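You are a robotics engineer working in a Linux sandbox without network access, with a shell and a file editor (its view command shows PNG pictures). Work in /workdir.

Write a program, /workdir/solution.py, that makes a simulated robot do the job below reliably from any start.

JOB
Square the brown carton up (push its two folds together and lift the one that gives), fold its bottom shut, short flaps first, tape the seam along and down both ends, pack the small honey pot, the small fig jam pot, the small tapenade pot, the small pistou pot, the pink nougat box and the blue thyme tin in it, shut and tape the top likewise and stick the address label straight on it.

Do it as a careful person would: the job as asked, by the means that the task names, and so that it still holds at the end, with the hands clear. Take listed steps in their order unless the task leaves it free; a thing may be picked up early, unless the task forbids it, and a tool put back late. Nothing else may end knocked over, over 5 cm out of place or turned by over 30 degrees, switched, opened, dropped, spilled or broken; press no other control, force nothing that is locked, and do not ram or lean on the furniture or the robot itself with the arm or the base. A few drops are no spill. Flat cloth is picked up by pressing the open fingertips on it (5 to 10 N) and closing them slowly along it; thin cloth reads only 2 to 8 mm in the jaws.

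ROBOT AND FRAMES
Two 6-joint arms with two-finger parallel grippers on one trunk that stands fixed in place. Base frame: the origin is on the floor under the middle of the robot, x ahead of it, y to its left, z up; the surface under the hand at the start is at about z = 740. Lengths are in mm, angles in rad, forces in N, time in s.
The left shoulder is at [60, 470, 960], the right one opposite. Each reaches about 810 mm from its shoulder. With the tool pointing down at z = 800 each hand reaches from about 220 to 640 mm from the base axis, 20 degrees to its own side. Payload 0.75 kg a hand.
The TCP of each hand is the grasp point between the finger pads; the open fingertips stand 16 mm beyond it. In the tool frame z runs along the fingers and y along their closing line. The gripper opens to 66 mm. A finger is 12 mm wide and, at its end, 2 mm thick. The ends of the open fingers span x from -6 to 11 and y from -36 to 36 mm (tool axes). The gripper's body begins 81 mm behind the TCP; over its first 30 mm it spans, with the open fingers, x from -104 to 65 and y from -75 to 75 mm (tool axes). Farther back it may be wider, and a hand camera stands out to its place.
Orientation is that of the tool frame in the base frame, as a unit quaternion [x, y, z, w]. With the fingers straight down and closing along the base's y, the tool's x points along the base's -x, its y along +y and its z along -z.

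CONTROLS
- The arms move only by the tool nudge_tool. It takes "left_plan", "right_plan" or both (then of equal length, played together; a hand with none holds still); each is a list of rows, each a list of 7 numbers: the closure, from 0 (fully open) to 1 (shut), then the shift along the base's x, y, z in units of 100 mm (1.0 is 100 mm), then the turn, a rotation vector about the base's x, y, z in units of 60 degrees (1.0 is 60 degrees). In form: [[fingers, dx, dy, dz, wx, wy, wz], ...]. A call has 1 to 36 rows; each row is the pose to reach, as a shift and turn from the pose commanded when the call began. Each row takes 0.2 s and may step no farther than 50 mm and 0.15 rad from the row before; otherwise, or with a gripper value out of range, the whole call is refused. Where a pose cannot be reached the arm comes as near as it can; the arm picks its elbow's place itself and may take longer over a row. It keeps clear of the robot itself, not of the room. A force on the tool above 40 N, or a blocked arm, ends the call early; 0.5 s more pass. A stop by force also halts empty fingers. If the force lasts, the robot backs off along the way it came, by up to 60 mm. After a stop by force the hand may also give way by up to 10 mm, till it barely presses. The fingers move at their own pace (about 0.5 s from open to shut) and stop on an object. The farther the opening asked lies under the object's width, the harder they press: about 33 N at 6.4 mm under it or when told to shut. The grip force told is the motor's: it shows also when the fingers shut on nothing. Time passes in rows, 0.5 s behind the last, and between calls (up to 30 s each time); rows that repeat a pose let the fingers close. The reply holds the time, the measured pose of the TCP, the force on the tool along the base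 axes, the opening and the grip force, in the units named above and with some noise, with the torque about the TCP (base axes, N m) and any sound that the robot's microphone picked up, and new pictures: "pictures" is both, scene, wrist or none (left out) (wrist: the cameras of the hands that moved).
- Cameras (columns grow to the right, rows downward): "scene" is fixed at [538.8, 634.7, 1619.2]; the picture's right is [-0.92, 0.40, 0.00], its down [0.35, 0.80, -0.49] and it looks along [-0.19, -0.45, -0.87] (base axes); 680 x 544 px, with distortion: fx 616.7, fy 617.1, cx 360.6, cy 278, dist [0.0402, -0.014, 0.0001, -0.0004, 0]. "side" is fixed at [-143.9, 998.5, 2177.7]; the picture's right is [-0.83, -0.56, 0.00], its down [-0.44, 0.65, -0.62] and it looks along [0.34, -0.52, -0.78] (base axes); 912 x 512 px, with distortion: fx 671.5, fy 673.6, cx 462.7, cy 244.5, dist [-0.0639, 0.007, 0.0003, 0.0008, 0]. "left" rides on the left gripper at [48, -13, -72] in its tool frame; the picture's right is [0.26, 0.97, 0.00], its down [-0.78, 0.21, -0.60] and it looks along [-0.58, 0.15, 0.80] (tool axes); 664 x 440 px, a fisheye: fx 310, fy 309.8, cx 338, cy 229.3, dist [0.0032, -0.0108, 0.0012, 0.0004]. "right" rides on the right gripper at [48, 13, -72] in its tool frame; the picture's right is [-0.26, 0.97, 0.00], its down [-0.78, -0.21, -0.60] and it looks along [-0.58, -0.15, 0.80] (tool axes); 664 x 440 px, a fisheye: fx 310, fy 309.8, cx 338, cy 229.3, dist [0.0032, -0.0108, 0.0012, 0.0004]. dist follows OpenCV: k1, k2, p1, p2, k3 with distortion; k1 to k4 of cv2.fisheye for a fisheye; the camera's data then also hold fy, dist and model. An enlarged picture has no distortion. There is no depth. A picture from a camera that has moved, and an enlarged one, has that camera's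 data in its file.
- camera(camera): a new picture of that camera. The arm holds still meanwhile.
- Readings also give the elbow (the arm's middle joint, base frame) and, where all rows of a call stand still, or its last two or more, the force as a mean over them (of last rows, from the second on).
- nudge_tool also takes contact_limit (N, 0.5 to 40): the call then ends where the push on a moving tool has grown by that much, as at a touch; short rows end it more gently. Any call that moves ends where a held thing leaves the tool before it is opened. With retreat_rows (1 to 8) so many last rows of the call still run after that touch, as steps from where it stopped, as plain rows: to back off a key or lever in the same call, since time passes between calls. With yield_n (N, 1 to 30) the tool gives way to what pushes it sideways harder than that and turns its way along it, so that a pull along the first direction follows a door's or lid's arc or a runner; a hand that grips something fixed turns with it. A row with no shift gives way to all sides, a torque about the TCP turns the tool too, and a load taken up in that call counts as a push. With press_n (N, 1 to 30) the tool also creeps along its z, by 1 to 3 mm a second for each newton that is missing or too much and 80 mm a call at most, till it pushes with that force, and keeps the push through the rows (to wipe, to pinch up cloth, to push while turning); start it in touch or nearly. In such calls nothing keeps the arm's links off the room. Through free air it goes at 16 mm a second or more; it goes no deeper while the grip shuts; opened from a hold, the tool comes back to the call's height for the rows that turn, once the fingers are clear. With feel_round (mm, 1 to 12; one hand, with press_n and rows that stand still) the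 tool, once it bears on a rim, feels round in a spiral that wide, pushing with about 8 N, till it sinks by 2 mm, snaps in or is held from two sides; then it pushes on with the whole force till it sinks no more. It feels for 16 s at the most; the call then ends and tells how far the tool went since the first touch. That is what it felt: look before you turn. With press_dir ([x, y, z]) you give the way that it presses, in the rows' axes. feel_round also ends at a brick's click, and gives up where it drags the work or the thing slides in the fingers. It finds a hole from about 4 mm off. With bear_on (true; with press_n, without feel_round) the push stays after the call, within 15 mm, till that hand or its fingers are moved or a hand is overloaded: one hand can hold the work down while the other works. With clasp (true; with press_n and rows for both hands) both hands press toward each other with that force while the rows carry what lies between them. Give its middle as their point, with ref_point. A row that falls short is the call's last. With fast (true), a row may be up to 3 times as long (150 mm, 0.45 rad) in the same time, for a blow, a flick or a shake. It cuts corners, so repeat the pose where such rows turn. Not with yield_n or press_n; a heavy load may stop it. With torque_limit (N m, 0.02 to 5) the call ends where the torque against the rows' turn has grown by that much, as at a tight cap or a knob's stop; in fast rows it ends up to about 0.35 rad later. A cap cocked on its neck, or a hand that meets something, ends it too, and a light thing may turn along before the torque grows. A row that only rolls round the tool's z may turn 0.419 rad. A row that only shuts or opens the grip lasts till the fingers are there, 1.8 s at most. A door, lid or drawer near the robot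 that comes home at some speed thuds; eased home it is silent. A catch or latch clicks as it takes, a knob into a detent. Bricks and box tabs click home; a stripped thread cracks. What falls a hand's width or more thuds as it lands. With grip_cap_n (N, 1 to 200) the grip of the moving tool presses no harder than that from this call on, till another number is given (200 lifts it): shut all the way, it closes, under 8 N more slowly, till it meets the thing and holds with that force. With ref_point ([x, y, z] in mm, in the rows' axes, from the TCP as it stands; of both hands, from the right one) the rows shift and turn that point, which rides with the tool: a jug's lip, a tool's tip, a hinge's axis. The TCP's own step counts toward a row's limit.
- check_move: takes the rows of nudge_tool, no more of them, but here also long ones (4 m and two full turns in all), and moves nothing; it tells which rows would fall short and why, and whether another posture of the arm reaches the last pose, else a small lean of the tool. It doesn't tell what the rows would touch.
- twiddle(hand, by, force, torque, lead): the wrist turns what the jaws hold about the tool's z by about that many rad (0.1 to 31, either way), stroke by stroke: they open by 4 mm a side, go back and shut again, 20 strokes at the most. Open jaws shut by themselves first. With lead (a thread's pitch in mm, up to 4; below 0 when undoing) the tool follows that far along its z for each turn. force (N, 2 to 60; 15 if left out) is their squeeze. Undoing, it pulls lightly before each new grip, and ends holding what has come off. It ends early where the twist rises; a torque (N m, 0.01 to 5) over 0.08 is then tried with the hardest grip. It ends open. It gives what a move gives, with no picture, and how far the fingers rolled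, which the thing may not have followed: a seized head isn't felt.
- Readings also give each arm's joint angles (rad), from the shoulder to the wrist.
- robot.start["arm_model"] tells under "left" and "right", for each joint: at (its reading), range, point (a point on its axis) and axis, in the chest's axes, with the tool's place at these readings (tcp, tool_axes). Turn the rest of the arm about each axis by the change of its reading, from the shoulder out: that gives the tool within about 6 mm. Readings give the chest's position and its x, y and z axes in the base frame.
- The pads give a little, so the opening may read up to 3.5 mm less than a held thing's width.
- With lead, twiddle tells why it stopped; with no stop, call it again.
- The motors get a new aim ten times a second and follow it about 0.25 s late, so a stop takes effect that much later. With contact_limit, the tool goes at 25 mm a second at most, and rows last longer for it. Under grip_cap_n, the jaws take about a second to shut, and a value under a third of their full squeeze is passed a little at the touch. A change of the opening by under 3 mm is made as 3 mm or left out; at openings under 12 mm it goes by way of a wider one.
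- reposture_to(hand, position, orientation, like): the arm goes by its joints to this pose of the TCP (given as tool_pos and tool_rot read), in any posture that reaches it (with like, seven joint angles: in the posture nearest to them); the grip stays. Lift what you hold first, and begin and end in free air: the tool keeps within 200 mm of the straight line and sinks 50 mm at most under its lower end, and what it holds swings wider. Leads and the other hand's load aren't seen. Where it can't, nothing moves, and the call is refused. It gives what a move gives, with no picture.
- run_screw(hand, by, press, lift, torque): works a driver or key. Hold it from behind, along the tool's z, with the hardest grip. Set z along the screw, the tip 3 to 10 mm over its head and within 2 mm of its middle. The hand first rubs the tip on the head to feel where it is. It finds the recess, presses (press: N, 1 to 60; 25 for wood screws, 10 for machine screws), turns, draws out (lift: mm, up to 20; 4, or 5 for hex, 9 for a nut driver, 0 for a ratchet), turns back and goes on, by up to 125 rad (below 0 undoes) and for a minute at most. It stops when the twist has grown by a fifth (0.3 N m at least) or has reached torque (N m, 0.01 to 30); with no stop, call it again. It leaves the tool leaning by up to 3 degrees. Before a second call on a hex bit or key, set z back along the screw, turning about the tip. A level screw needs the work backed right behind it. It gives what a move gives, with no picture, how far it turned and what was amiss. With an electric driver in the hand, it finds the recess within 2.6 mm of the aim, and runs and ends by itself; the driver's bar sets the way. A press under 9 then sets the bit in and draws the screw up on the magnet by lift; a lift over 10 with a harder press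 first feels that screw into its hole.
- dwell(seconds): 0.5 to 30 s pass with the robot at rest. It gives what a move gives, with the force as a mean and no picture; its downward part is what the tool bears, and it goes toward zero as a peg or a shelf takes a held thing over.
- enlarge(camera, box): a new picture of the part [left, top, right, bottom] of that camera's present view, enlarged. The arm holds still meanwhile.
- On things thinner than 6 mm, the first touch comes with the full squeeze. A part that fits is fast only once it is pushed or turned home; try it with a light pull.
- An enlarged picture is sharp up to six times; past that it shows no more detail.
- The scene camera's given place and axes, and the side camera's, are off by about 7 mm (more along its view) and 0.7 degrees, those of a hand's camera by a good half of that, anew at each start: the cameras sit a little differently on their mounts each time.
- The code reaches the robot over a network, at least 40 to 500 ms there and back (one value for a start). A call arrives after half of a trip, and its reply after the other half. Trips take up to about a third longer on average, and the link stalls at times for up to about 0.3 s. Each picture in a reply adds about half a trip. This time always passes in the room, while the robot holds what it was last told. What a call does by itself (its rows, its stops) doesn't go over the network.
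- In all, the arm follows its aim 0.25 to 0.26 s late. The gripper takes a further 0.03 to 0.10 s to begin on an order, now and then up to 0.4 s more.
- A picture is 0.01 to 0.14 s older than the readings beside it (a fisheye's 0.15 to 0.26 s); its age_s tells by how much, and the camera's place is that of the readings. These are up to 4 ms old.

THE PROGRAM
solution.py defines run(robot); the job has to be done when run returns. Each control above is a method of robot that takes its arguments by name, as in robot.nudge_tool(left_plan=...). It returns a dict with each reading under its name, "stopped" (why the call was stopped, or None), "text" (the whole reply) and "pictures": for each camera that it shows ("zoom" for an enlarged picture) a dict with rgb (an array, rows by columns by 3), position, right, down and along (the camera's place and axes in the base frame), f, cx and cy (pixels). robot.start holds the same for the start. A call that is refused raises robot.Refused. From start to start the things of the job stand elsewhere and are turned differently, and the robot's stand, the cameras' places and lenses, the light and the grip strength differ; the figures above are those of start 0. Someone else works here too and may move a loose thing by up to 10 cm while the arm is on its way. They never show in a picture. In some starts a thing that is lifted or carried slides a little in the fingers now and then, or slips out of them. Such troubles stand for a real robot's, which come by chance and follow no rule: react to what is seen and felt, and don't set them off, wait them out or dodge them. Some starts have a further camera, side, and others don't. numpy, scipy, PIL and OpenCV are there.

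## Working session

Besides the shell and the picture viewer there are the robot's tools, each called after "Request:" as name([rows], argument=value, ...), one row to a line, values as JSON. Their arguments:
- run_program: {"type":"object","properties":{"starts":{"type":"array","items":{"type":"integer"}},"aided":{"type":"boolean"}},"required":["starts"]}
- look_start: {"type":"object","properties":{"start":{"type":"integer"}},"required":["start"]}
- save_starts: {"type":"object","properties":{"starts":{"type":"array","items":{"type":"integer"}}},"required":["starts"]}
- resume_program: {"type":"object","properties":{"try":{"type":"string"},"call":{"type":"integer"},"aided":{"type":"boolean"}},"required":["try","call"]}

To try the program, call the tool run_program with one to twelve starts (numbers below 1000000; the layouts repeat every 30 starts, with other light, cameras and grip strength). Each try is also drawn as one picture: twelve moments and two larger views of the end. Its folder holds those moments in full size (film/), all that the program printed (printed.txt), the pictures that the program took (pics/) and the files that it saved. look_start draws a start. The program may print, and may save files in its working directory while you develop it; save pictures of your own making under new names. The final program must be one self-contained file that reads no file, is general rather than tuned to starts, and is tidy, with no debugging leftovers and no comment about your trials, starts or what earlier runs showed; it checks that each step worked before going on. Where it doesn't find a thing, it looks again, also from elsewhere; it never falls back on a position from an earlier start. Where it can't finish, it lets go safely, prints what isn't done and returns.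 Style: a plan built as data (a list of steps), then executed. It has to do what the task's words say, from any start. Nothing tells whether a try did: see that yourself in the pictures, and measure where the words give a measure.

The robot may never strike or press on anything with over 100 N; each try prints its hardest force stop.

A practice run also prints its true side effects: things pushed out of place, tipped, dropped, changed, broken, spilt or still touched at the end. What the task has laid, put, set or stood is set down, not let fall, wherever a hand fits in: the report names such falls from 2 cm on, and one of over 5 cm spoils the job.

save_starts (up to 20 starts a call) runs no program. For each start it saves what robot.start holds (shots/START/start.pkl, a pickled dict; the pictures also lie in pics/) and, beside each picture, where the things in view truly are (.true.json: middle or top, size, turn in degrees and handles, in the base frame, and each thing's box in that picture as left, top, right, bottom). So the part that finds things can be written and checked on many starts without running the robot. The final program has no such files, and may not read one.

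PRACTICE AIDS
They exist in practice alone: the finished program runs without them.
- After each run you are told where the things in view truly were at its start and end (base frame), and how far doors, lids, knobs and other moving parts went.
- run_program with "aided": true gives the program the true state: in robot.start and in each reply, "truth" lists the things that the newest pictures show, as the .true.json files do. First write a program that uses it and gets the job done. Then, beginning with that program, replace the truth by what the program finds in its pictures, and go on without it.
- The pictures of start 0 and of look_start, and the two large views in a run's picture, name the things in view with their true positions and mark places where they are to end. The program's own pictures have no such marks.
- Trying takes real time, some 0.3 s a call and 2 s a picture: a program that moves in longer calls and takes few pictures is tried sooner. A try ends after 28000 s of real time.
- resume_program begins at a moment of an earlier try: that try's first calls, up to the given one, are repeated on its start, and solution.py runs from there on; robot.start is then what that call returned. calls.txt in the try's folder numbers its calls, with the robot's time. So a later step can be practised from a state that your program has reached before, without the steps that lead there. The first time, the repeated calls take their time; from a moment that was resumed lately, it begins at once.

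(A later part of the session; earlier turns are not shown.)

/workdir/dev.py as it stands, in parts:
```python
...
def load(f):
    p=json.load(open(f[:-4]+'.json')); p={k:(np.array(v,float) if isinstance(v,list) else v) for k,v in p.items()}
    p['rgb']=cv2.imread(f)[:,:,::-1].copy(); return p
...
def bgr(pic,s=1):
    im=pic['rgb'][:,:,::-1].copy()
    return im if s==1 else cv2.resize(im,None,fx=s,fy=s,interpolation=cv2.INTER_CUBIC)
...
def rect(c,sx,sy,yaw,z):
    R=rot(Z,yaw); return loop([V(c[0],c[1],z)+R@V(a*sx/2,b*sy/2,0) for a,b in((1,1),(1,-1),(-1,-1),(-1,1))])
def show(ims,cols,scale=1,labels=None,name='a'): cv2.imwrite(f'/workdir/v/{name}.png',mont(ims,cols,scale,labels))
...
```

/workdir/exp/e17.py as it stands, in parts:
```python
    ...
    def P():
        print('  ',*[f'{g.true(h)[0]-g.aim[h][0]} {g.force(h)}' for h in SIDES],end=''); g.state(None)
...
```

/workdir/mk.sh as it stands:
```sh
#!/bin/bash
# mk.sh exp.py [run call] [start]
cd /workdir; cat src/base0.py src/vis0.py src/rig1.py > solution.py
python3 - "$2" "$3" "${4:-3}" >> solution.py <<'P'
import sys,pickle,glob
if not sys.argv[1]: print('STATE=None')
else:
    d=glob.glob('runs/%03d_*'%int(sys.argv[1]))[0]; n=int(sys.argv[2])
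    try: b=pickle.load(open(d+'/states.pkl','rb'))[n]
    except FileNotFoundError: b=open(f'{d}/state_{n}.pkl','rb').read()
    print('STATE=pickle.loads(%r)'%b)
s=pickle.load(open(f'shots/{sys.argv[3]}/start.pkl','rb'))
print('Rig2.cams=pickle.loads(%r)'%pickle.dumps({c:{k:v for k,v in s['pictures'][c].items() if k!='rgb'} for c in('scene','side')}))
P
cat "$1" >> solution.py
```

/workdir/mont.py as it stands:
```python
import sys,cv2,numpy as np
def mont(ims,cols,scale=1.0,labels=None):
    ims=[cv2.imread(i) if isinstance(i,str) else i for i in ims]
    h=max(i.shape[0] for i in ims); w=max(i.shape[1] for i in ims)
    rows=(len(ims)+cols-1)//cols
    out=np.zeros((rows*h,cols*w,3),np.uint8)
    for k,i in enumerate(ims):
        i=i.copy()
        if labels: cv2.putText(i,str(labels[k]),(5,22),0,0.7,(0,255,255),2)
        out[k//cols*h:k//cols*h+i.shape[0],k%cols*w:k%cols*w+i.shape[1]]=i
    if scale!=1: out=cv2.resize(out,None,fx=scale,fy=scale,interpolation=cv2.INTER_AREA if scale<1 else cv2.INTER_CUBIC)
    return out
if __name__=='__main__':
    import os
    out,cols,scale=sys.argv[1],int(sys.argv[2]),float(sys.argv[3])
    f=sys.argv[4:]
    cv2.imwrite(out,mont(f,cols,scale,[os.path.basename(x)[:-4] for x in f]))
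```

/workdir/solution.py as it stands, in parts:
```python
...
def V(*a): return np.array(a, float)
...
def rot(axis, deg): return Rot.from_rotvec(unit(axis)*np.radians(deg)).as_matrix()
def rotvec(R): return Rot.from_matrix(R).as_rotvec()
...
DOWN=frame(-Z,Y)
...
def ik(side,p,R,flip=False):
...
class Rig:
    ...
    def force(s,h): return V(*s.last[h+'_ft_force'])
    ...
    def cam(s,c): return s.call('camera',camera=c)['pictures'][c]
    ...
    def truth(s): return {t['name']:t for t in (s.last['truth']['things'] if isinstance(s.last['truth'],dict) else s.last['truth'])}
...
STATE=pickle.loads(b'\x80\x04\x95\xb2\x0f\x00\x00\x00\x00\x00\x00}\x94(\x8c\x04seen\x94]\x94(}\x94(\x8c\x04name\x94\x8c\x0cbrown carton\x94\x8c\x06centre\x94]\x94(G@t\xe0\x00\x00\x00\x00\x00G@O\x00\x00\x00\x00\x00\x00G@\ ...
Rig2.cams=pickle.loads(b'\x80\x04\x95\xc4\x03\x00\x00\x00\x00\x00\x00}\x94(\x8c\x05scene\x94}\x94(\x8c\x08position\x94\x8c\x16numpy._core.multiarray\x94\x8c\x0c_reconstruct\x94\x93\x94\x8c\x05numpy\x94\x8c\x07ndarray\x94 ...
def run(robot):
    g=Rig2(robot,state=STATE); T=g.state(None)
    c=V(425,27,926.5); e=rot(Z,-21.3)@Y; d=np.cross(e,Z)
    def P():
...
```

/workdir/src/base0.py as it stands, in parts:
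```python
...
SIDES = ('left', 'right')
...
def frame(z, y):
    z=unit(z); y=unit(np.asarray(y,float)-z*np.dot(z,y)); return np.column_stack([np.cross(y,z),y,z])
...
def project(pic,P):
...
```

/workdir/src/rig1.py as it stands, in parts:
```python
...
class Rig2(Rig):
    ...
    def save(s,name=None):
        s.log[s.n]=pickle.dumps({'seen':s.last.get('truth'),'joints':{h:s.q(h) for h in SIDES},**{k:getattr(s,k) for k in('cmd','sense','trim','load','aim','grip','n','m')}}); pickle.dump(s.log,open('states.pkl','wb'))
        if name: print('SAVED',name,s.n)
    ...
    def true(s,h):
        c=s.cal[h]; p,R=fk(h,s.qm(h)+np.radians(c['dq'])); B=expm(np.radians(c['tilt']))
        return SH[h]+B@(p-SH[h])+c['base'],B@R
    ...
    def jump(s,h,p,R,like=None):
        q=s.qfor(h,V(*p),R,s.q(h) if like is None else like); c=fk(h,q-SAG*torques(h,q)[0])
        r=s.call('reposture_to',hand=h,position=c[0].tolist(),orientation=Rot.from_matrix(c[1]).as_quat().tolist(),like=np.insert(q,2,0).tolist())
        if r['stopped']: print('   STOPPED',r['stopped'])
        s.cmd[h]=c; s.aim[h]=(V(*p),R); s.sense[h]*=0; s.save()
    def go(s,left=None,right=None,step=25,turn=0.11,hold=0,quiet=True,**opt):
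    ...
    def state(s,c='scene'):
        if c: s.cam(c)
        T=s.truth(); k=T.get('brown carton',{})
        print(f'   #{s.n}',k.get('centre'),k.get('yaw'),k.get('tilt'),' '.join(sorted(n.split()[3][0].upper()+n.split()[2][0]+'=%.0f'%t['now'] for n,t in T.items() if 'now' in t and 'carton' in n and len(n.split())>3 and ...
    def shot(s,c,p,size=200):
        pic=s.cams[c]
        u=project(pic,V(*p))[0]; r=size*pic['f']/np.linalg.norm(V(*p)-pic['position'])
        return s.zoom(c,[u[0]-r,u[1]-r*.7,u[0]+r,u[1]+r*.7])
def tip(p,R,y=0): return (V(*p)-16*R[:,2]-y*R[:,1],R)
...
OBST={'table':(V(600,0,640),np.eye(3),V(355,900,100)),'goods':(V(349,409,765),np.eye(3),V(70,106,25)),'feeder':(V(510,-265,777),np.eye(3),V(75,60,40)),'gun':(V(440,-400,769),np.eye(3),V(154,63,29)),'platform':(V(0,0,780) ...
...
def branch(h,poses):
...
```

View /workdir/v/a.png

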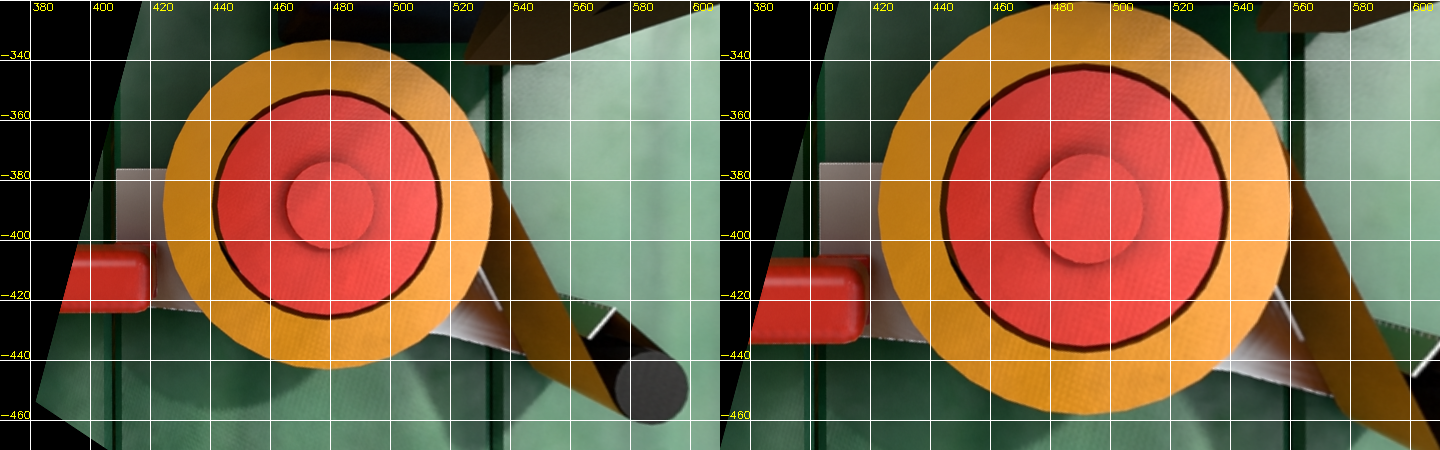

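```bash
cd /workdir
cat > src/gun0.py <<'E'
_a=np.radians(np.arange(0,360,10)); _c=np.column_stack([np.cos(_a),np.sin(_a),0*_a])
GUNPTS=np.vstack([_c*55+V(-107,58,w) for w in(-25,25)]+[_c*12+V(0,0,w) for w in(-27,25)]+[[(-178,74,-29),(-178,18,-29),(-10,-4,-29),(-12,25.5,25),(-12,25.5,-27)]]+[[(-295,v,w) for v in(21,46) for w in(-16,16)]])
def gun(g):
    t=g.truth().get('red tape gun')
    if t:
        p,R=g.true('right'); print('    gun',t['centre'],t['yaw'],t['tilt'],'handle in tool',R.T@(V(*t['handles'][0])-p),'centre',R.T@(V(*t['centre'])-p),'err',p-g.aim['right'][0],np.degrees(rotvec(R@g.aim['right'][1].T)),g.force('right'),g.last['right_finger_gap'])
    for n,t in g.truth().items():
        if 'tape' in n and 'tapen' not in n and 'gun' not in n: print('   ',t)
def held(g,o,G): return (o+G@g.m['gp'],G@g.m['gR'])
E
sed -i 's#src/rig1.py > solution.py#src/rig1.py src/gun0.py > solution.py#' mk.sh
cat > exp/e18.py <<'E'
def run(robot):
    g=Rig2(robot,state=STATE); g.state(None); OBST.pop('gun')
    o=V(581.5,-450.5,769); g.m['gp']=V(-188,33.5,-5); g.m['gR']=DOWN
    g.go(right=(g.aim['right'][0]+V(0,-60,40),None))
    p,R=held(g,o,np.eye(3)); g.jump('right',p+120*Z,R,ik('right',p,R))
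    g.go(right=[(p+50*Z,R,.3),(p,R,.3)],step=15); g.go(right=(p,R,1),hold=3); g.cam('right'); gun(g)
    def W(th,ph,yaw,dz=0,dy=0):
        G=rot(Z,yaw)@rot(Y,ph)@rot(X,th); z=740-(GUNPTS@G.T)[:,2].min()+dz
        return held(g,V(o[0]-10,o[1]+dy,z),G)
    for w in([W(8,3,0),W(16,6,0)],[W(30,10,-3),W(45,15,-6)],[W(60,22,-10),W(70,30,-14)]):
        g.go(right=w,step=10,turn=.07); g.state(None); gun(g)
    g.shot('scene',V(470,-430,830),220); gun(g)
    g.load['right']=(.4,V(-75,15,5))
    g.go(right=W(70,30,-14,60),step=10,hold=2); gun(g)
    for th in(60,50,40,30,20):
        g.go(right=W(th,30,-14,70),step=10,turn=.07,hold=3); gun(g)
    g.shot('scene',V(470,-430,880),220); g.save()
E
./mk.sh exp/e18.py 38 116; python3 dry.py
```

```text
dry ok, 28 s
```

Request:
resume_program(try="runs/038_start3", call=116, aided=true)

```text
start 3: the program ran to its end; ended at 254 s after 16 calls; force stops 0; side effects: pc carton back bottom is still touched; pc carton front bottom is still touched; pc gun is still touched; picture: runs/039_start3/film.png
truly, at the start (base frame, mm): brown carton middle [440.0, 125.0, 742.0], turned -90.0 degrees; small honey pot middle [395.0, 328.0, 769.0], turned -179.0 degrees; brown carton inside top [400.0, 125.0, 838.0], turned -90.0 degrees; small fig jam pot middle [307.0, 326.0, 769.0], turned -179.0 degrees; small tapenade pot middle [393.0, 410.0, 769.0], turned -179.0 degrees; small pistou pot middle [305.0, 408.0, 769.0], turned -179.0 degrees; pink nougat box middle [392.0, 492.0, 762.0], turned -179.0 degrees; blue thyme tin middle [304.0, 490.0, 765.0], turned -179.0 degrees; address label middle [492.0, -265.0, 815.0], turned -90.0 degrees; brown carton back bottom flap middle [346.0, -65.0, 752.0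], turned to 0.0 degrees (shut 90.0, open 0.0); brown carton back wall middle [440.0, -65.0, 752.0], turned to 178.0 degrees (shut 90.0, open 0.0); brown carton left bottom flap middle [350.0, 135.0, 749.0], turned to 0.0 degrees (shut 90.0, open 0.0); brown carton front bottom flap middle [346.0, 125.0, 742.0], turned to 0.0 degrees (shut 90.0, open 0.0); brown carton left wall middle [440.0, 135.0, 749.0], turned to 2.0 degrees (shut 90.0, open 0.0); preserves board middle [349.0, 409.0, 744.0], turned -179.0 degrees; brown carton back top flap middle [534.0, -65.0, 752.0], turned to 0.0 degrees (shut 90.0, open 0.0)
truly, at the end (base frame, mm): brown carton middle [342.0, 60.0, 881.0], turned -111.0 degrees; small honey pot middle [395.0, 328.0, 769.0], turned -179.0 degrees; brown carton inside top [432.0, 25.0, 921.0], turned -111.0 degrees; small fig jam pot middle [307.0, 326.0, 769.0], turned -179.0 degrees; small tapenade pot middle [393.0, 410.0, 769.0], turned -179.0 degrees; small pistou pot middle [305.0, 408.0, 769.0], turned -179.0 degrees; pink nougat box middle [392.0, 492.0, 762.0], turned -179.0 degrees; blue thyme tin middle [304.0, 490.0, 765.0], turned -179.0 degrees; address label middle [492.0, -265.0, 815.0], turned -90.0 degrees; brown carton left bottom flap middle [454.0, 80.0, 923.0], turned to 90.0 degrees (shut 90.0, open 0.0); brown carton front bottom flap middle [386.0, 43.0, 927.0], turned to 90.2 degrees (shut 90.0, open 0.0); brown carton back bottom flap middle [477.0, 8.0, 928.0], turned to 88.9 degrees (shut 90.0, open 0.0); red tape gun middle [466.0, -367.0, 907.0], turned -4.0 degrees; brown carton left wall middle [471.0, 125.0, 881.0], turned to 90.3 degrees (shut 90.0, open 0.0); brown carton right bottom flap middle [410.0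, -29.0, 923.0], turned to 90.0 degrees (shut 90.0, open 0.0); brown carton back wall middle [522.0, -9.0, 881.0], turned to 89.7 degrees (shut 90.0, open 0.0)
truly, parts that move: brown carton back bottom flap turns from 90 (shut) to 0 (open) degrees: 0 at the start, 0 to 88.9 on the way, 88.9 at the end; brown carton back wall turns from 90 (shut) to 0 (open) degrees: 178 at the start, 89.7 to 178 on the way, 89.7 at the end; brown carton left bottom flap turns from 90 (shut) to 0 (open) degrees: 0 at the start, 0 to 90 on the way, 90 at the end; brown carton front bottom flap turns from 90 (shut) to 0 (open) degrees: 0 at the start, -1.5 to 90.2 on the way, 90.2 at the end; brown carton left wall turns from 90 (shut) to 0 (open) degrees: 2 at the start, 2 to 90.3 on the way, 90.3 at the end; brown carton back top flap turns from 90 (shut) to 0 (open) degrees: 0 at the start, 0 to 0 on the way, 0 at the end; brown carton right bottom flap turns from 90 (shut) to 0 (open) degrees: 86.8 at the start, 86.1 to 90 on the way, 90 at the end; brown carton right wall turns from 90 (shut) to 0 (open) degrees: 90.3 at the start, 89.6 to 90.3 on the way, 90.3 at the end
   #116 [341.0, 61.0, 881.0] -111.0 90 Bb=89 Bf=90 Bl=90 Br=90 Wb=90 Wl=90 Wr=90
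    gun [440.0, -401.0, 769.0] 0.0 0 handle in tool [46.7  0.  -5. ] centre [-46.3  17.1  -4.8] err [ 0.2 -1.   0.1] [ 0.  -0.1 -0. ] [ 2.4 -0.4  5.5] 21.8
   #122 [341.0, 60.0, 881.0] -111.0 90 Bb=89 Bf=90 Bl=90 Br=90 Wb=90 Wl=90
    gun [431.0, -402.0, 795.0] -1.0 16 handle in tool [47.   1.4 -4. ] centre [-46.9  18.2  -5. ] err [-1.7 -1.2 -2.9] [-0.1  0.4  0.1] [-1.8  0.3 -5.1] 21.8
   #123 [341.0, 60.0, 881.0] -111.0 90 Bb=89 Bf=90 Bl=90 Br=90 Wb=90 Wl=90
    gun [448.0, -400.0, 836.0] -6.0 46 handle in tool [46.9  2.6 -3.8] centre [-47.7  19.4  -3.3] err [-2.1 -0.9 -2.1] [-0.2  0.4 -0.1] [-6.5  2.8 -0.4] 21.8
   #124 [341.0, 60.0, 881.0] -111.0 90 Bb=89 Bf=90 Bl=90 Br=90 Wb=90 Wl=90
    gun [480.0, -407.0, 868.0] -14.0 72 handle in tool [46.1  2.2 -3.3] centre [-47.   18.6  -2.2] err [-1.2 -0.1 -3.3] [-0.2  0.3  0. ] [-7.4  2.8  1. ] 21.8
    gun [480.0, -407.0, 868.0] -14.0 72 handle in tool [46.1  2.2 -3.3] centre [-47.   18.6  -2.2] err [-1.2 -0.1 -3.3] [-0.2  0.3  0. ] [-7.4  2.8  1. ] 21.8
    gun [479.0, -406.0, 931.0] -13.0 73 handle in tool [47.   0.8 -2.5] centre [-47.  18.  -2.] err [-2.2  0.1 -0.6] [ 0.4 -0.8  0.8] [ -0.9   0.8 -11. ] 21.8
    gun [479.0, -398.0, 941.0] -13.0 64 handle in tool [47.   1.1 -3.1] centre [-46.4  17.9  -1.5] err [-1.4 -0.3  0.2] [-0.  -0.5  0.5] [ -0.4  -0.3 -10.6] 21.8
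    gun [479.0, -390.0, 939.0] -13.0 56 handle in tool [47.   0.7 -3.2] centre [-46.4  18.4  -1.6] err [-0.5  0.   0.2] [ 0.  -0.5  0.5] [-0.2  0.6 -9.8] 21.8
    gun [477.0, -378.0, 929.0] -6.0 54 handle in tool [44.5  1.4 -9.1] centre [-47.6  18.7   6.2] err [-0.1 -0.1 -0. ] [-0.1 -0.4  0.6] [-7.7 -0.1 -4.3] 21.8
    gun [470.0, -370.0, 915.0] 0.0 57 handle in tool [ 40.    1.2 -15.5] centre [-48.   17.6  15.3] err [-0.7 -1.  -0.1] [-0.1  0.   0.5] [-8.6  0.3 -4.3] 21.8
    gun [466.0, -367.0, 907.0] -4.0 53 handle in tool [ 40.5   1.8 -16. ] centre [-48.1  17.8  15.4] err [-0.5  0.1 -0.6] [ 0.2 -0.   0.3] [-9.6 -0.3 -4.4] 21.8
```

```bash
cd /workdir
cat > t4.py <<'E'
exec(open('dev.py').read()); exec(open('src/vis0.py').read())
ims=[]
for s in range(30):
    S=pickle.load(open(f'shots/{s}/start.pkl','rb')); p=S['pictures']['scene']; p={k:(np.array(v) if isinstance(v,list) else v) for k,v in p.items()}
    ys,xs=np.meshgrid(np.arange(620,-560,-4.),np.arange(800,150,-4.)); P=np.stack([xs,ys,0*xs+740],-1).reshape(-1,3)
    uv=project(p,P).astype(np.float32).reshape(*xs.shape,2); im=cv2.remap(bgr(p),uv[...,0],uv[...,1],cv2.INTER_LINEAR)
    for x in (200,300,600,700): cv2.line(im,(0,(800-x)//4),(300,(800-x)//4),(255,255,255),1)
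    c=rect((410,-30),210,190,0,0); cv2.polylines(im,[np.int32([[(620-a[1])/4,(800-a[0])/4] for a,b in c])],True,(0,0,255))
    ims.append(im)
show(ims,5,1,[str(i) for i in range(30)])
E
python3 t4.py
```

```text
(no output)
```

View /workdir/v/a.png

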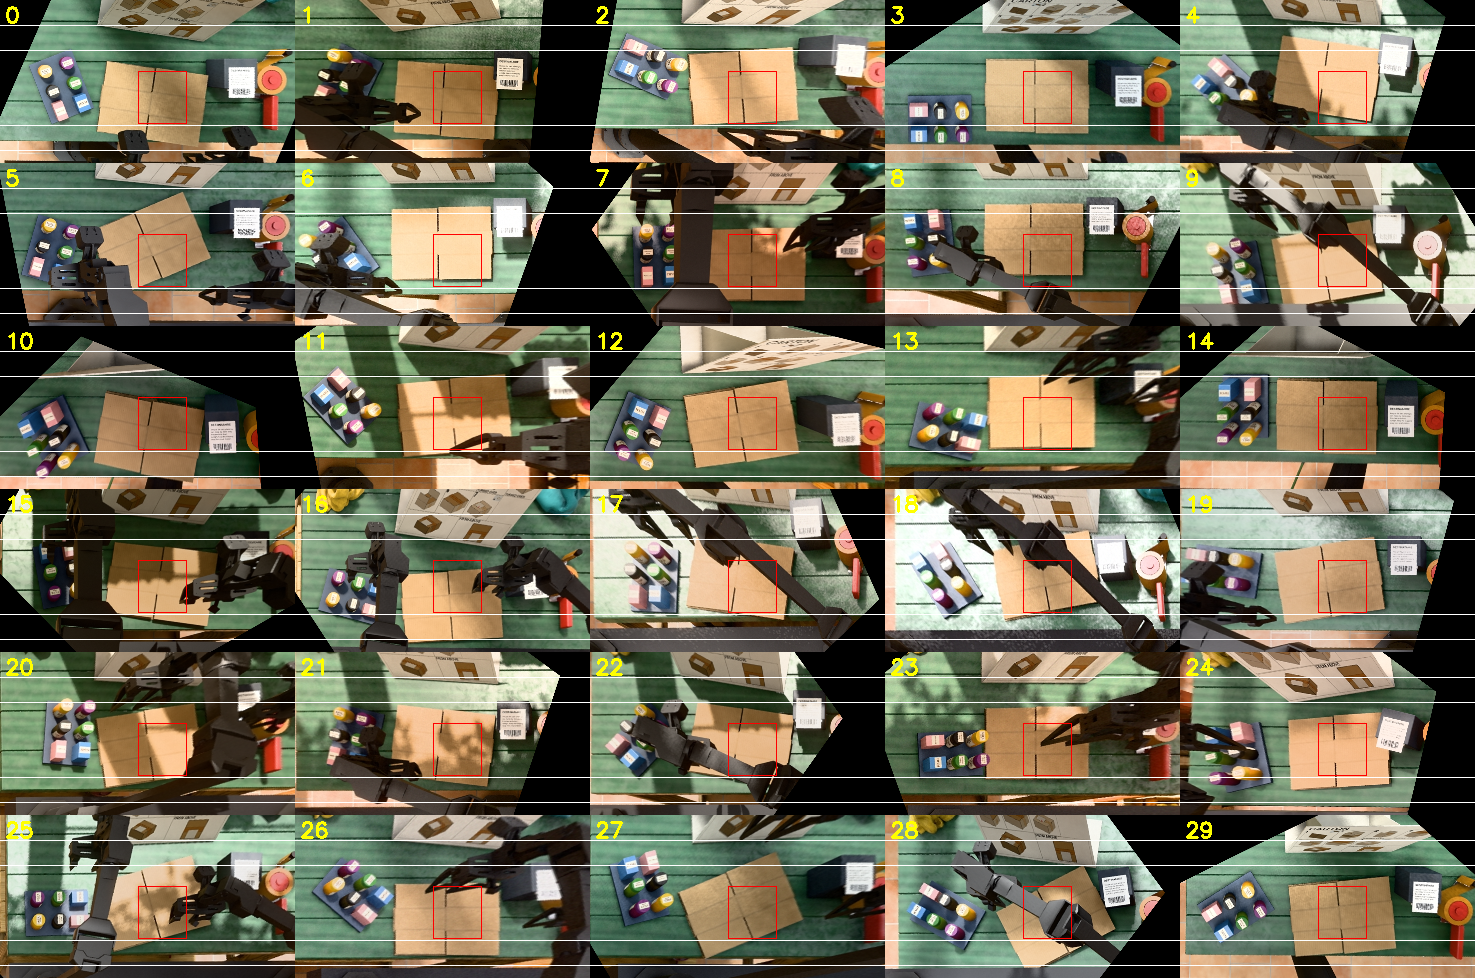

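```bash
cd /workdir && cat >> src/gun0.py <<'E'
def carton(g):
    T=g.truth(); W={n:V(*T[f'brown carton {n} wall']['centre']) for n in('left','right','back') if f'brown carton {n} wall' in T}; k=T['brown carton']; f=V(*k['centre'])
    return f,k['yaw'],W
def PP(g):
    print('  ',*[f'{g.true(h)[0]-g.aim[h][0]}' for h in SIDES],end=''); g.state(None)
E
cat > exp/e19.py <<'E'
def run(robot):
    g=Rig2(robot,state=STATE); T=g.state(None); P=lambda:PP(g)
    c0=V(425,27,926.5); c=V(410,-50,926.5); Q0=rot(Z,68.7); Q=np.eye(3)
    def F(k,a,s,off=0,e=0): a=np.radians(a); return V(e,k*(95-s*np.sin(a)+off*np.cos(a)),s*np.cos(a)+off*np.sin(a))
    # yaw by the left long flap
    g.go(left=(g.aim['left'][0]+V(-20,60,50),None),right=(g.aim['right'][0]+V(0,-90,70),None))
    def Y_(f,back=0,grip=1,dz=0):
        q=rot(Z,68.7*(1-f)); R=q@frame(V(-.0,0,-1),Y); R=q@rot(Y,-10*f+15*(1-f))@frame(-Z,Y); return (*tip(c0+(c-c0)*f+q@F(1,0,66)-back*R[:,2]+dz*Z,R),grip)
    g.jump('left',*Y_(0,50)[:2],branch('left',[Y_(f) for f in(0,.5,1)]))
    g.go(left=Y_(0,45,.5)); g.go(left=Y_(0,0,.5)); g.go(left=Y_(0),hold=2); P()
    g.go(left=[Y_(f,dz=2) for f in(0,.2,.4,.6,.8,1)]+[Y_(1)],step=12,turn=.07); P()
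    g.go(left=Y_(1,0,.6),hold=2); g.go(left=(Y_(1,40)[0]+V(-10,0,0),None)); g.go(left=(g.aim['left'][0]+V(-60,70,10),None)); g.state(); print(carton(g)); g.save('yawed')
E
./mk.sh exp/e19.py 34 83; python3 dry.py
```

```text
Traceback (most recent call last):
  File "/workdir/dry.py", line 28, in <module>
    with contextlib.redirect_stdout(b): M=Mock(); run(M)
                                                  ~~~^^^
  File "<string>", line 283, in run
  File "<string>", line 266, in carton
KeyError: 'brown carton'

DRY branch left margin 0.55 [[50.0, 21.0, 72.0, 13.0, 80.0, 117.0], [54.0, 38.0, 44.0, -8.0, 92.0, 53.0]]
```

```bash
cd /workdir && ls . exp src runs | head -150
```

```text
.:
cal1.py
cal2.py
dev.py
dry.py
exp
fr1.py
fr2.py
fr3.py
k.py
lay.py
mk.sh
mont.py
mv.py
pics
pr.sh
runs
shots
solution.py
src
start0
t1.py
t2.py
t3.py
t4.py
v

exp:
e1.py
e10.py
e11.py
e12.py
e13.py
e14.py
e15.py
e16.py
e17.py
e18.py
e19.py
e2.py
e3.py
e4.py
e5.py
e6.py
e7.py
e8.py
e9.py
t.py

runs:
003_start0
004_start3
005_start3
006_start3
007_start3
008_start3
009_start3
010_start3
011_start3
012_start3
013_start3
014_start3
015_start3
016_start3
017_start3
018_start3
019_start3
019_start4
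020_start3
021_start3
022_start3
023_start3
024_start3
025_start3
026_start3
027_start3
028_start3
029_start3
030_start3
031_start3
032_start3
033_start3
034_start3
035_start3
036_start3
037_start3
038_start3
039_start3

src:
base0.py
gun0.py
rig1.py
vis0.py
```

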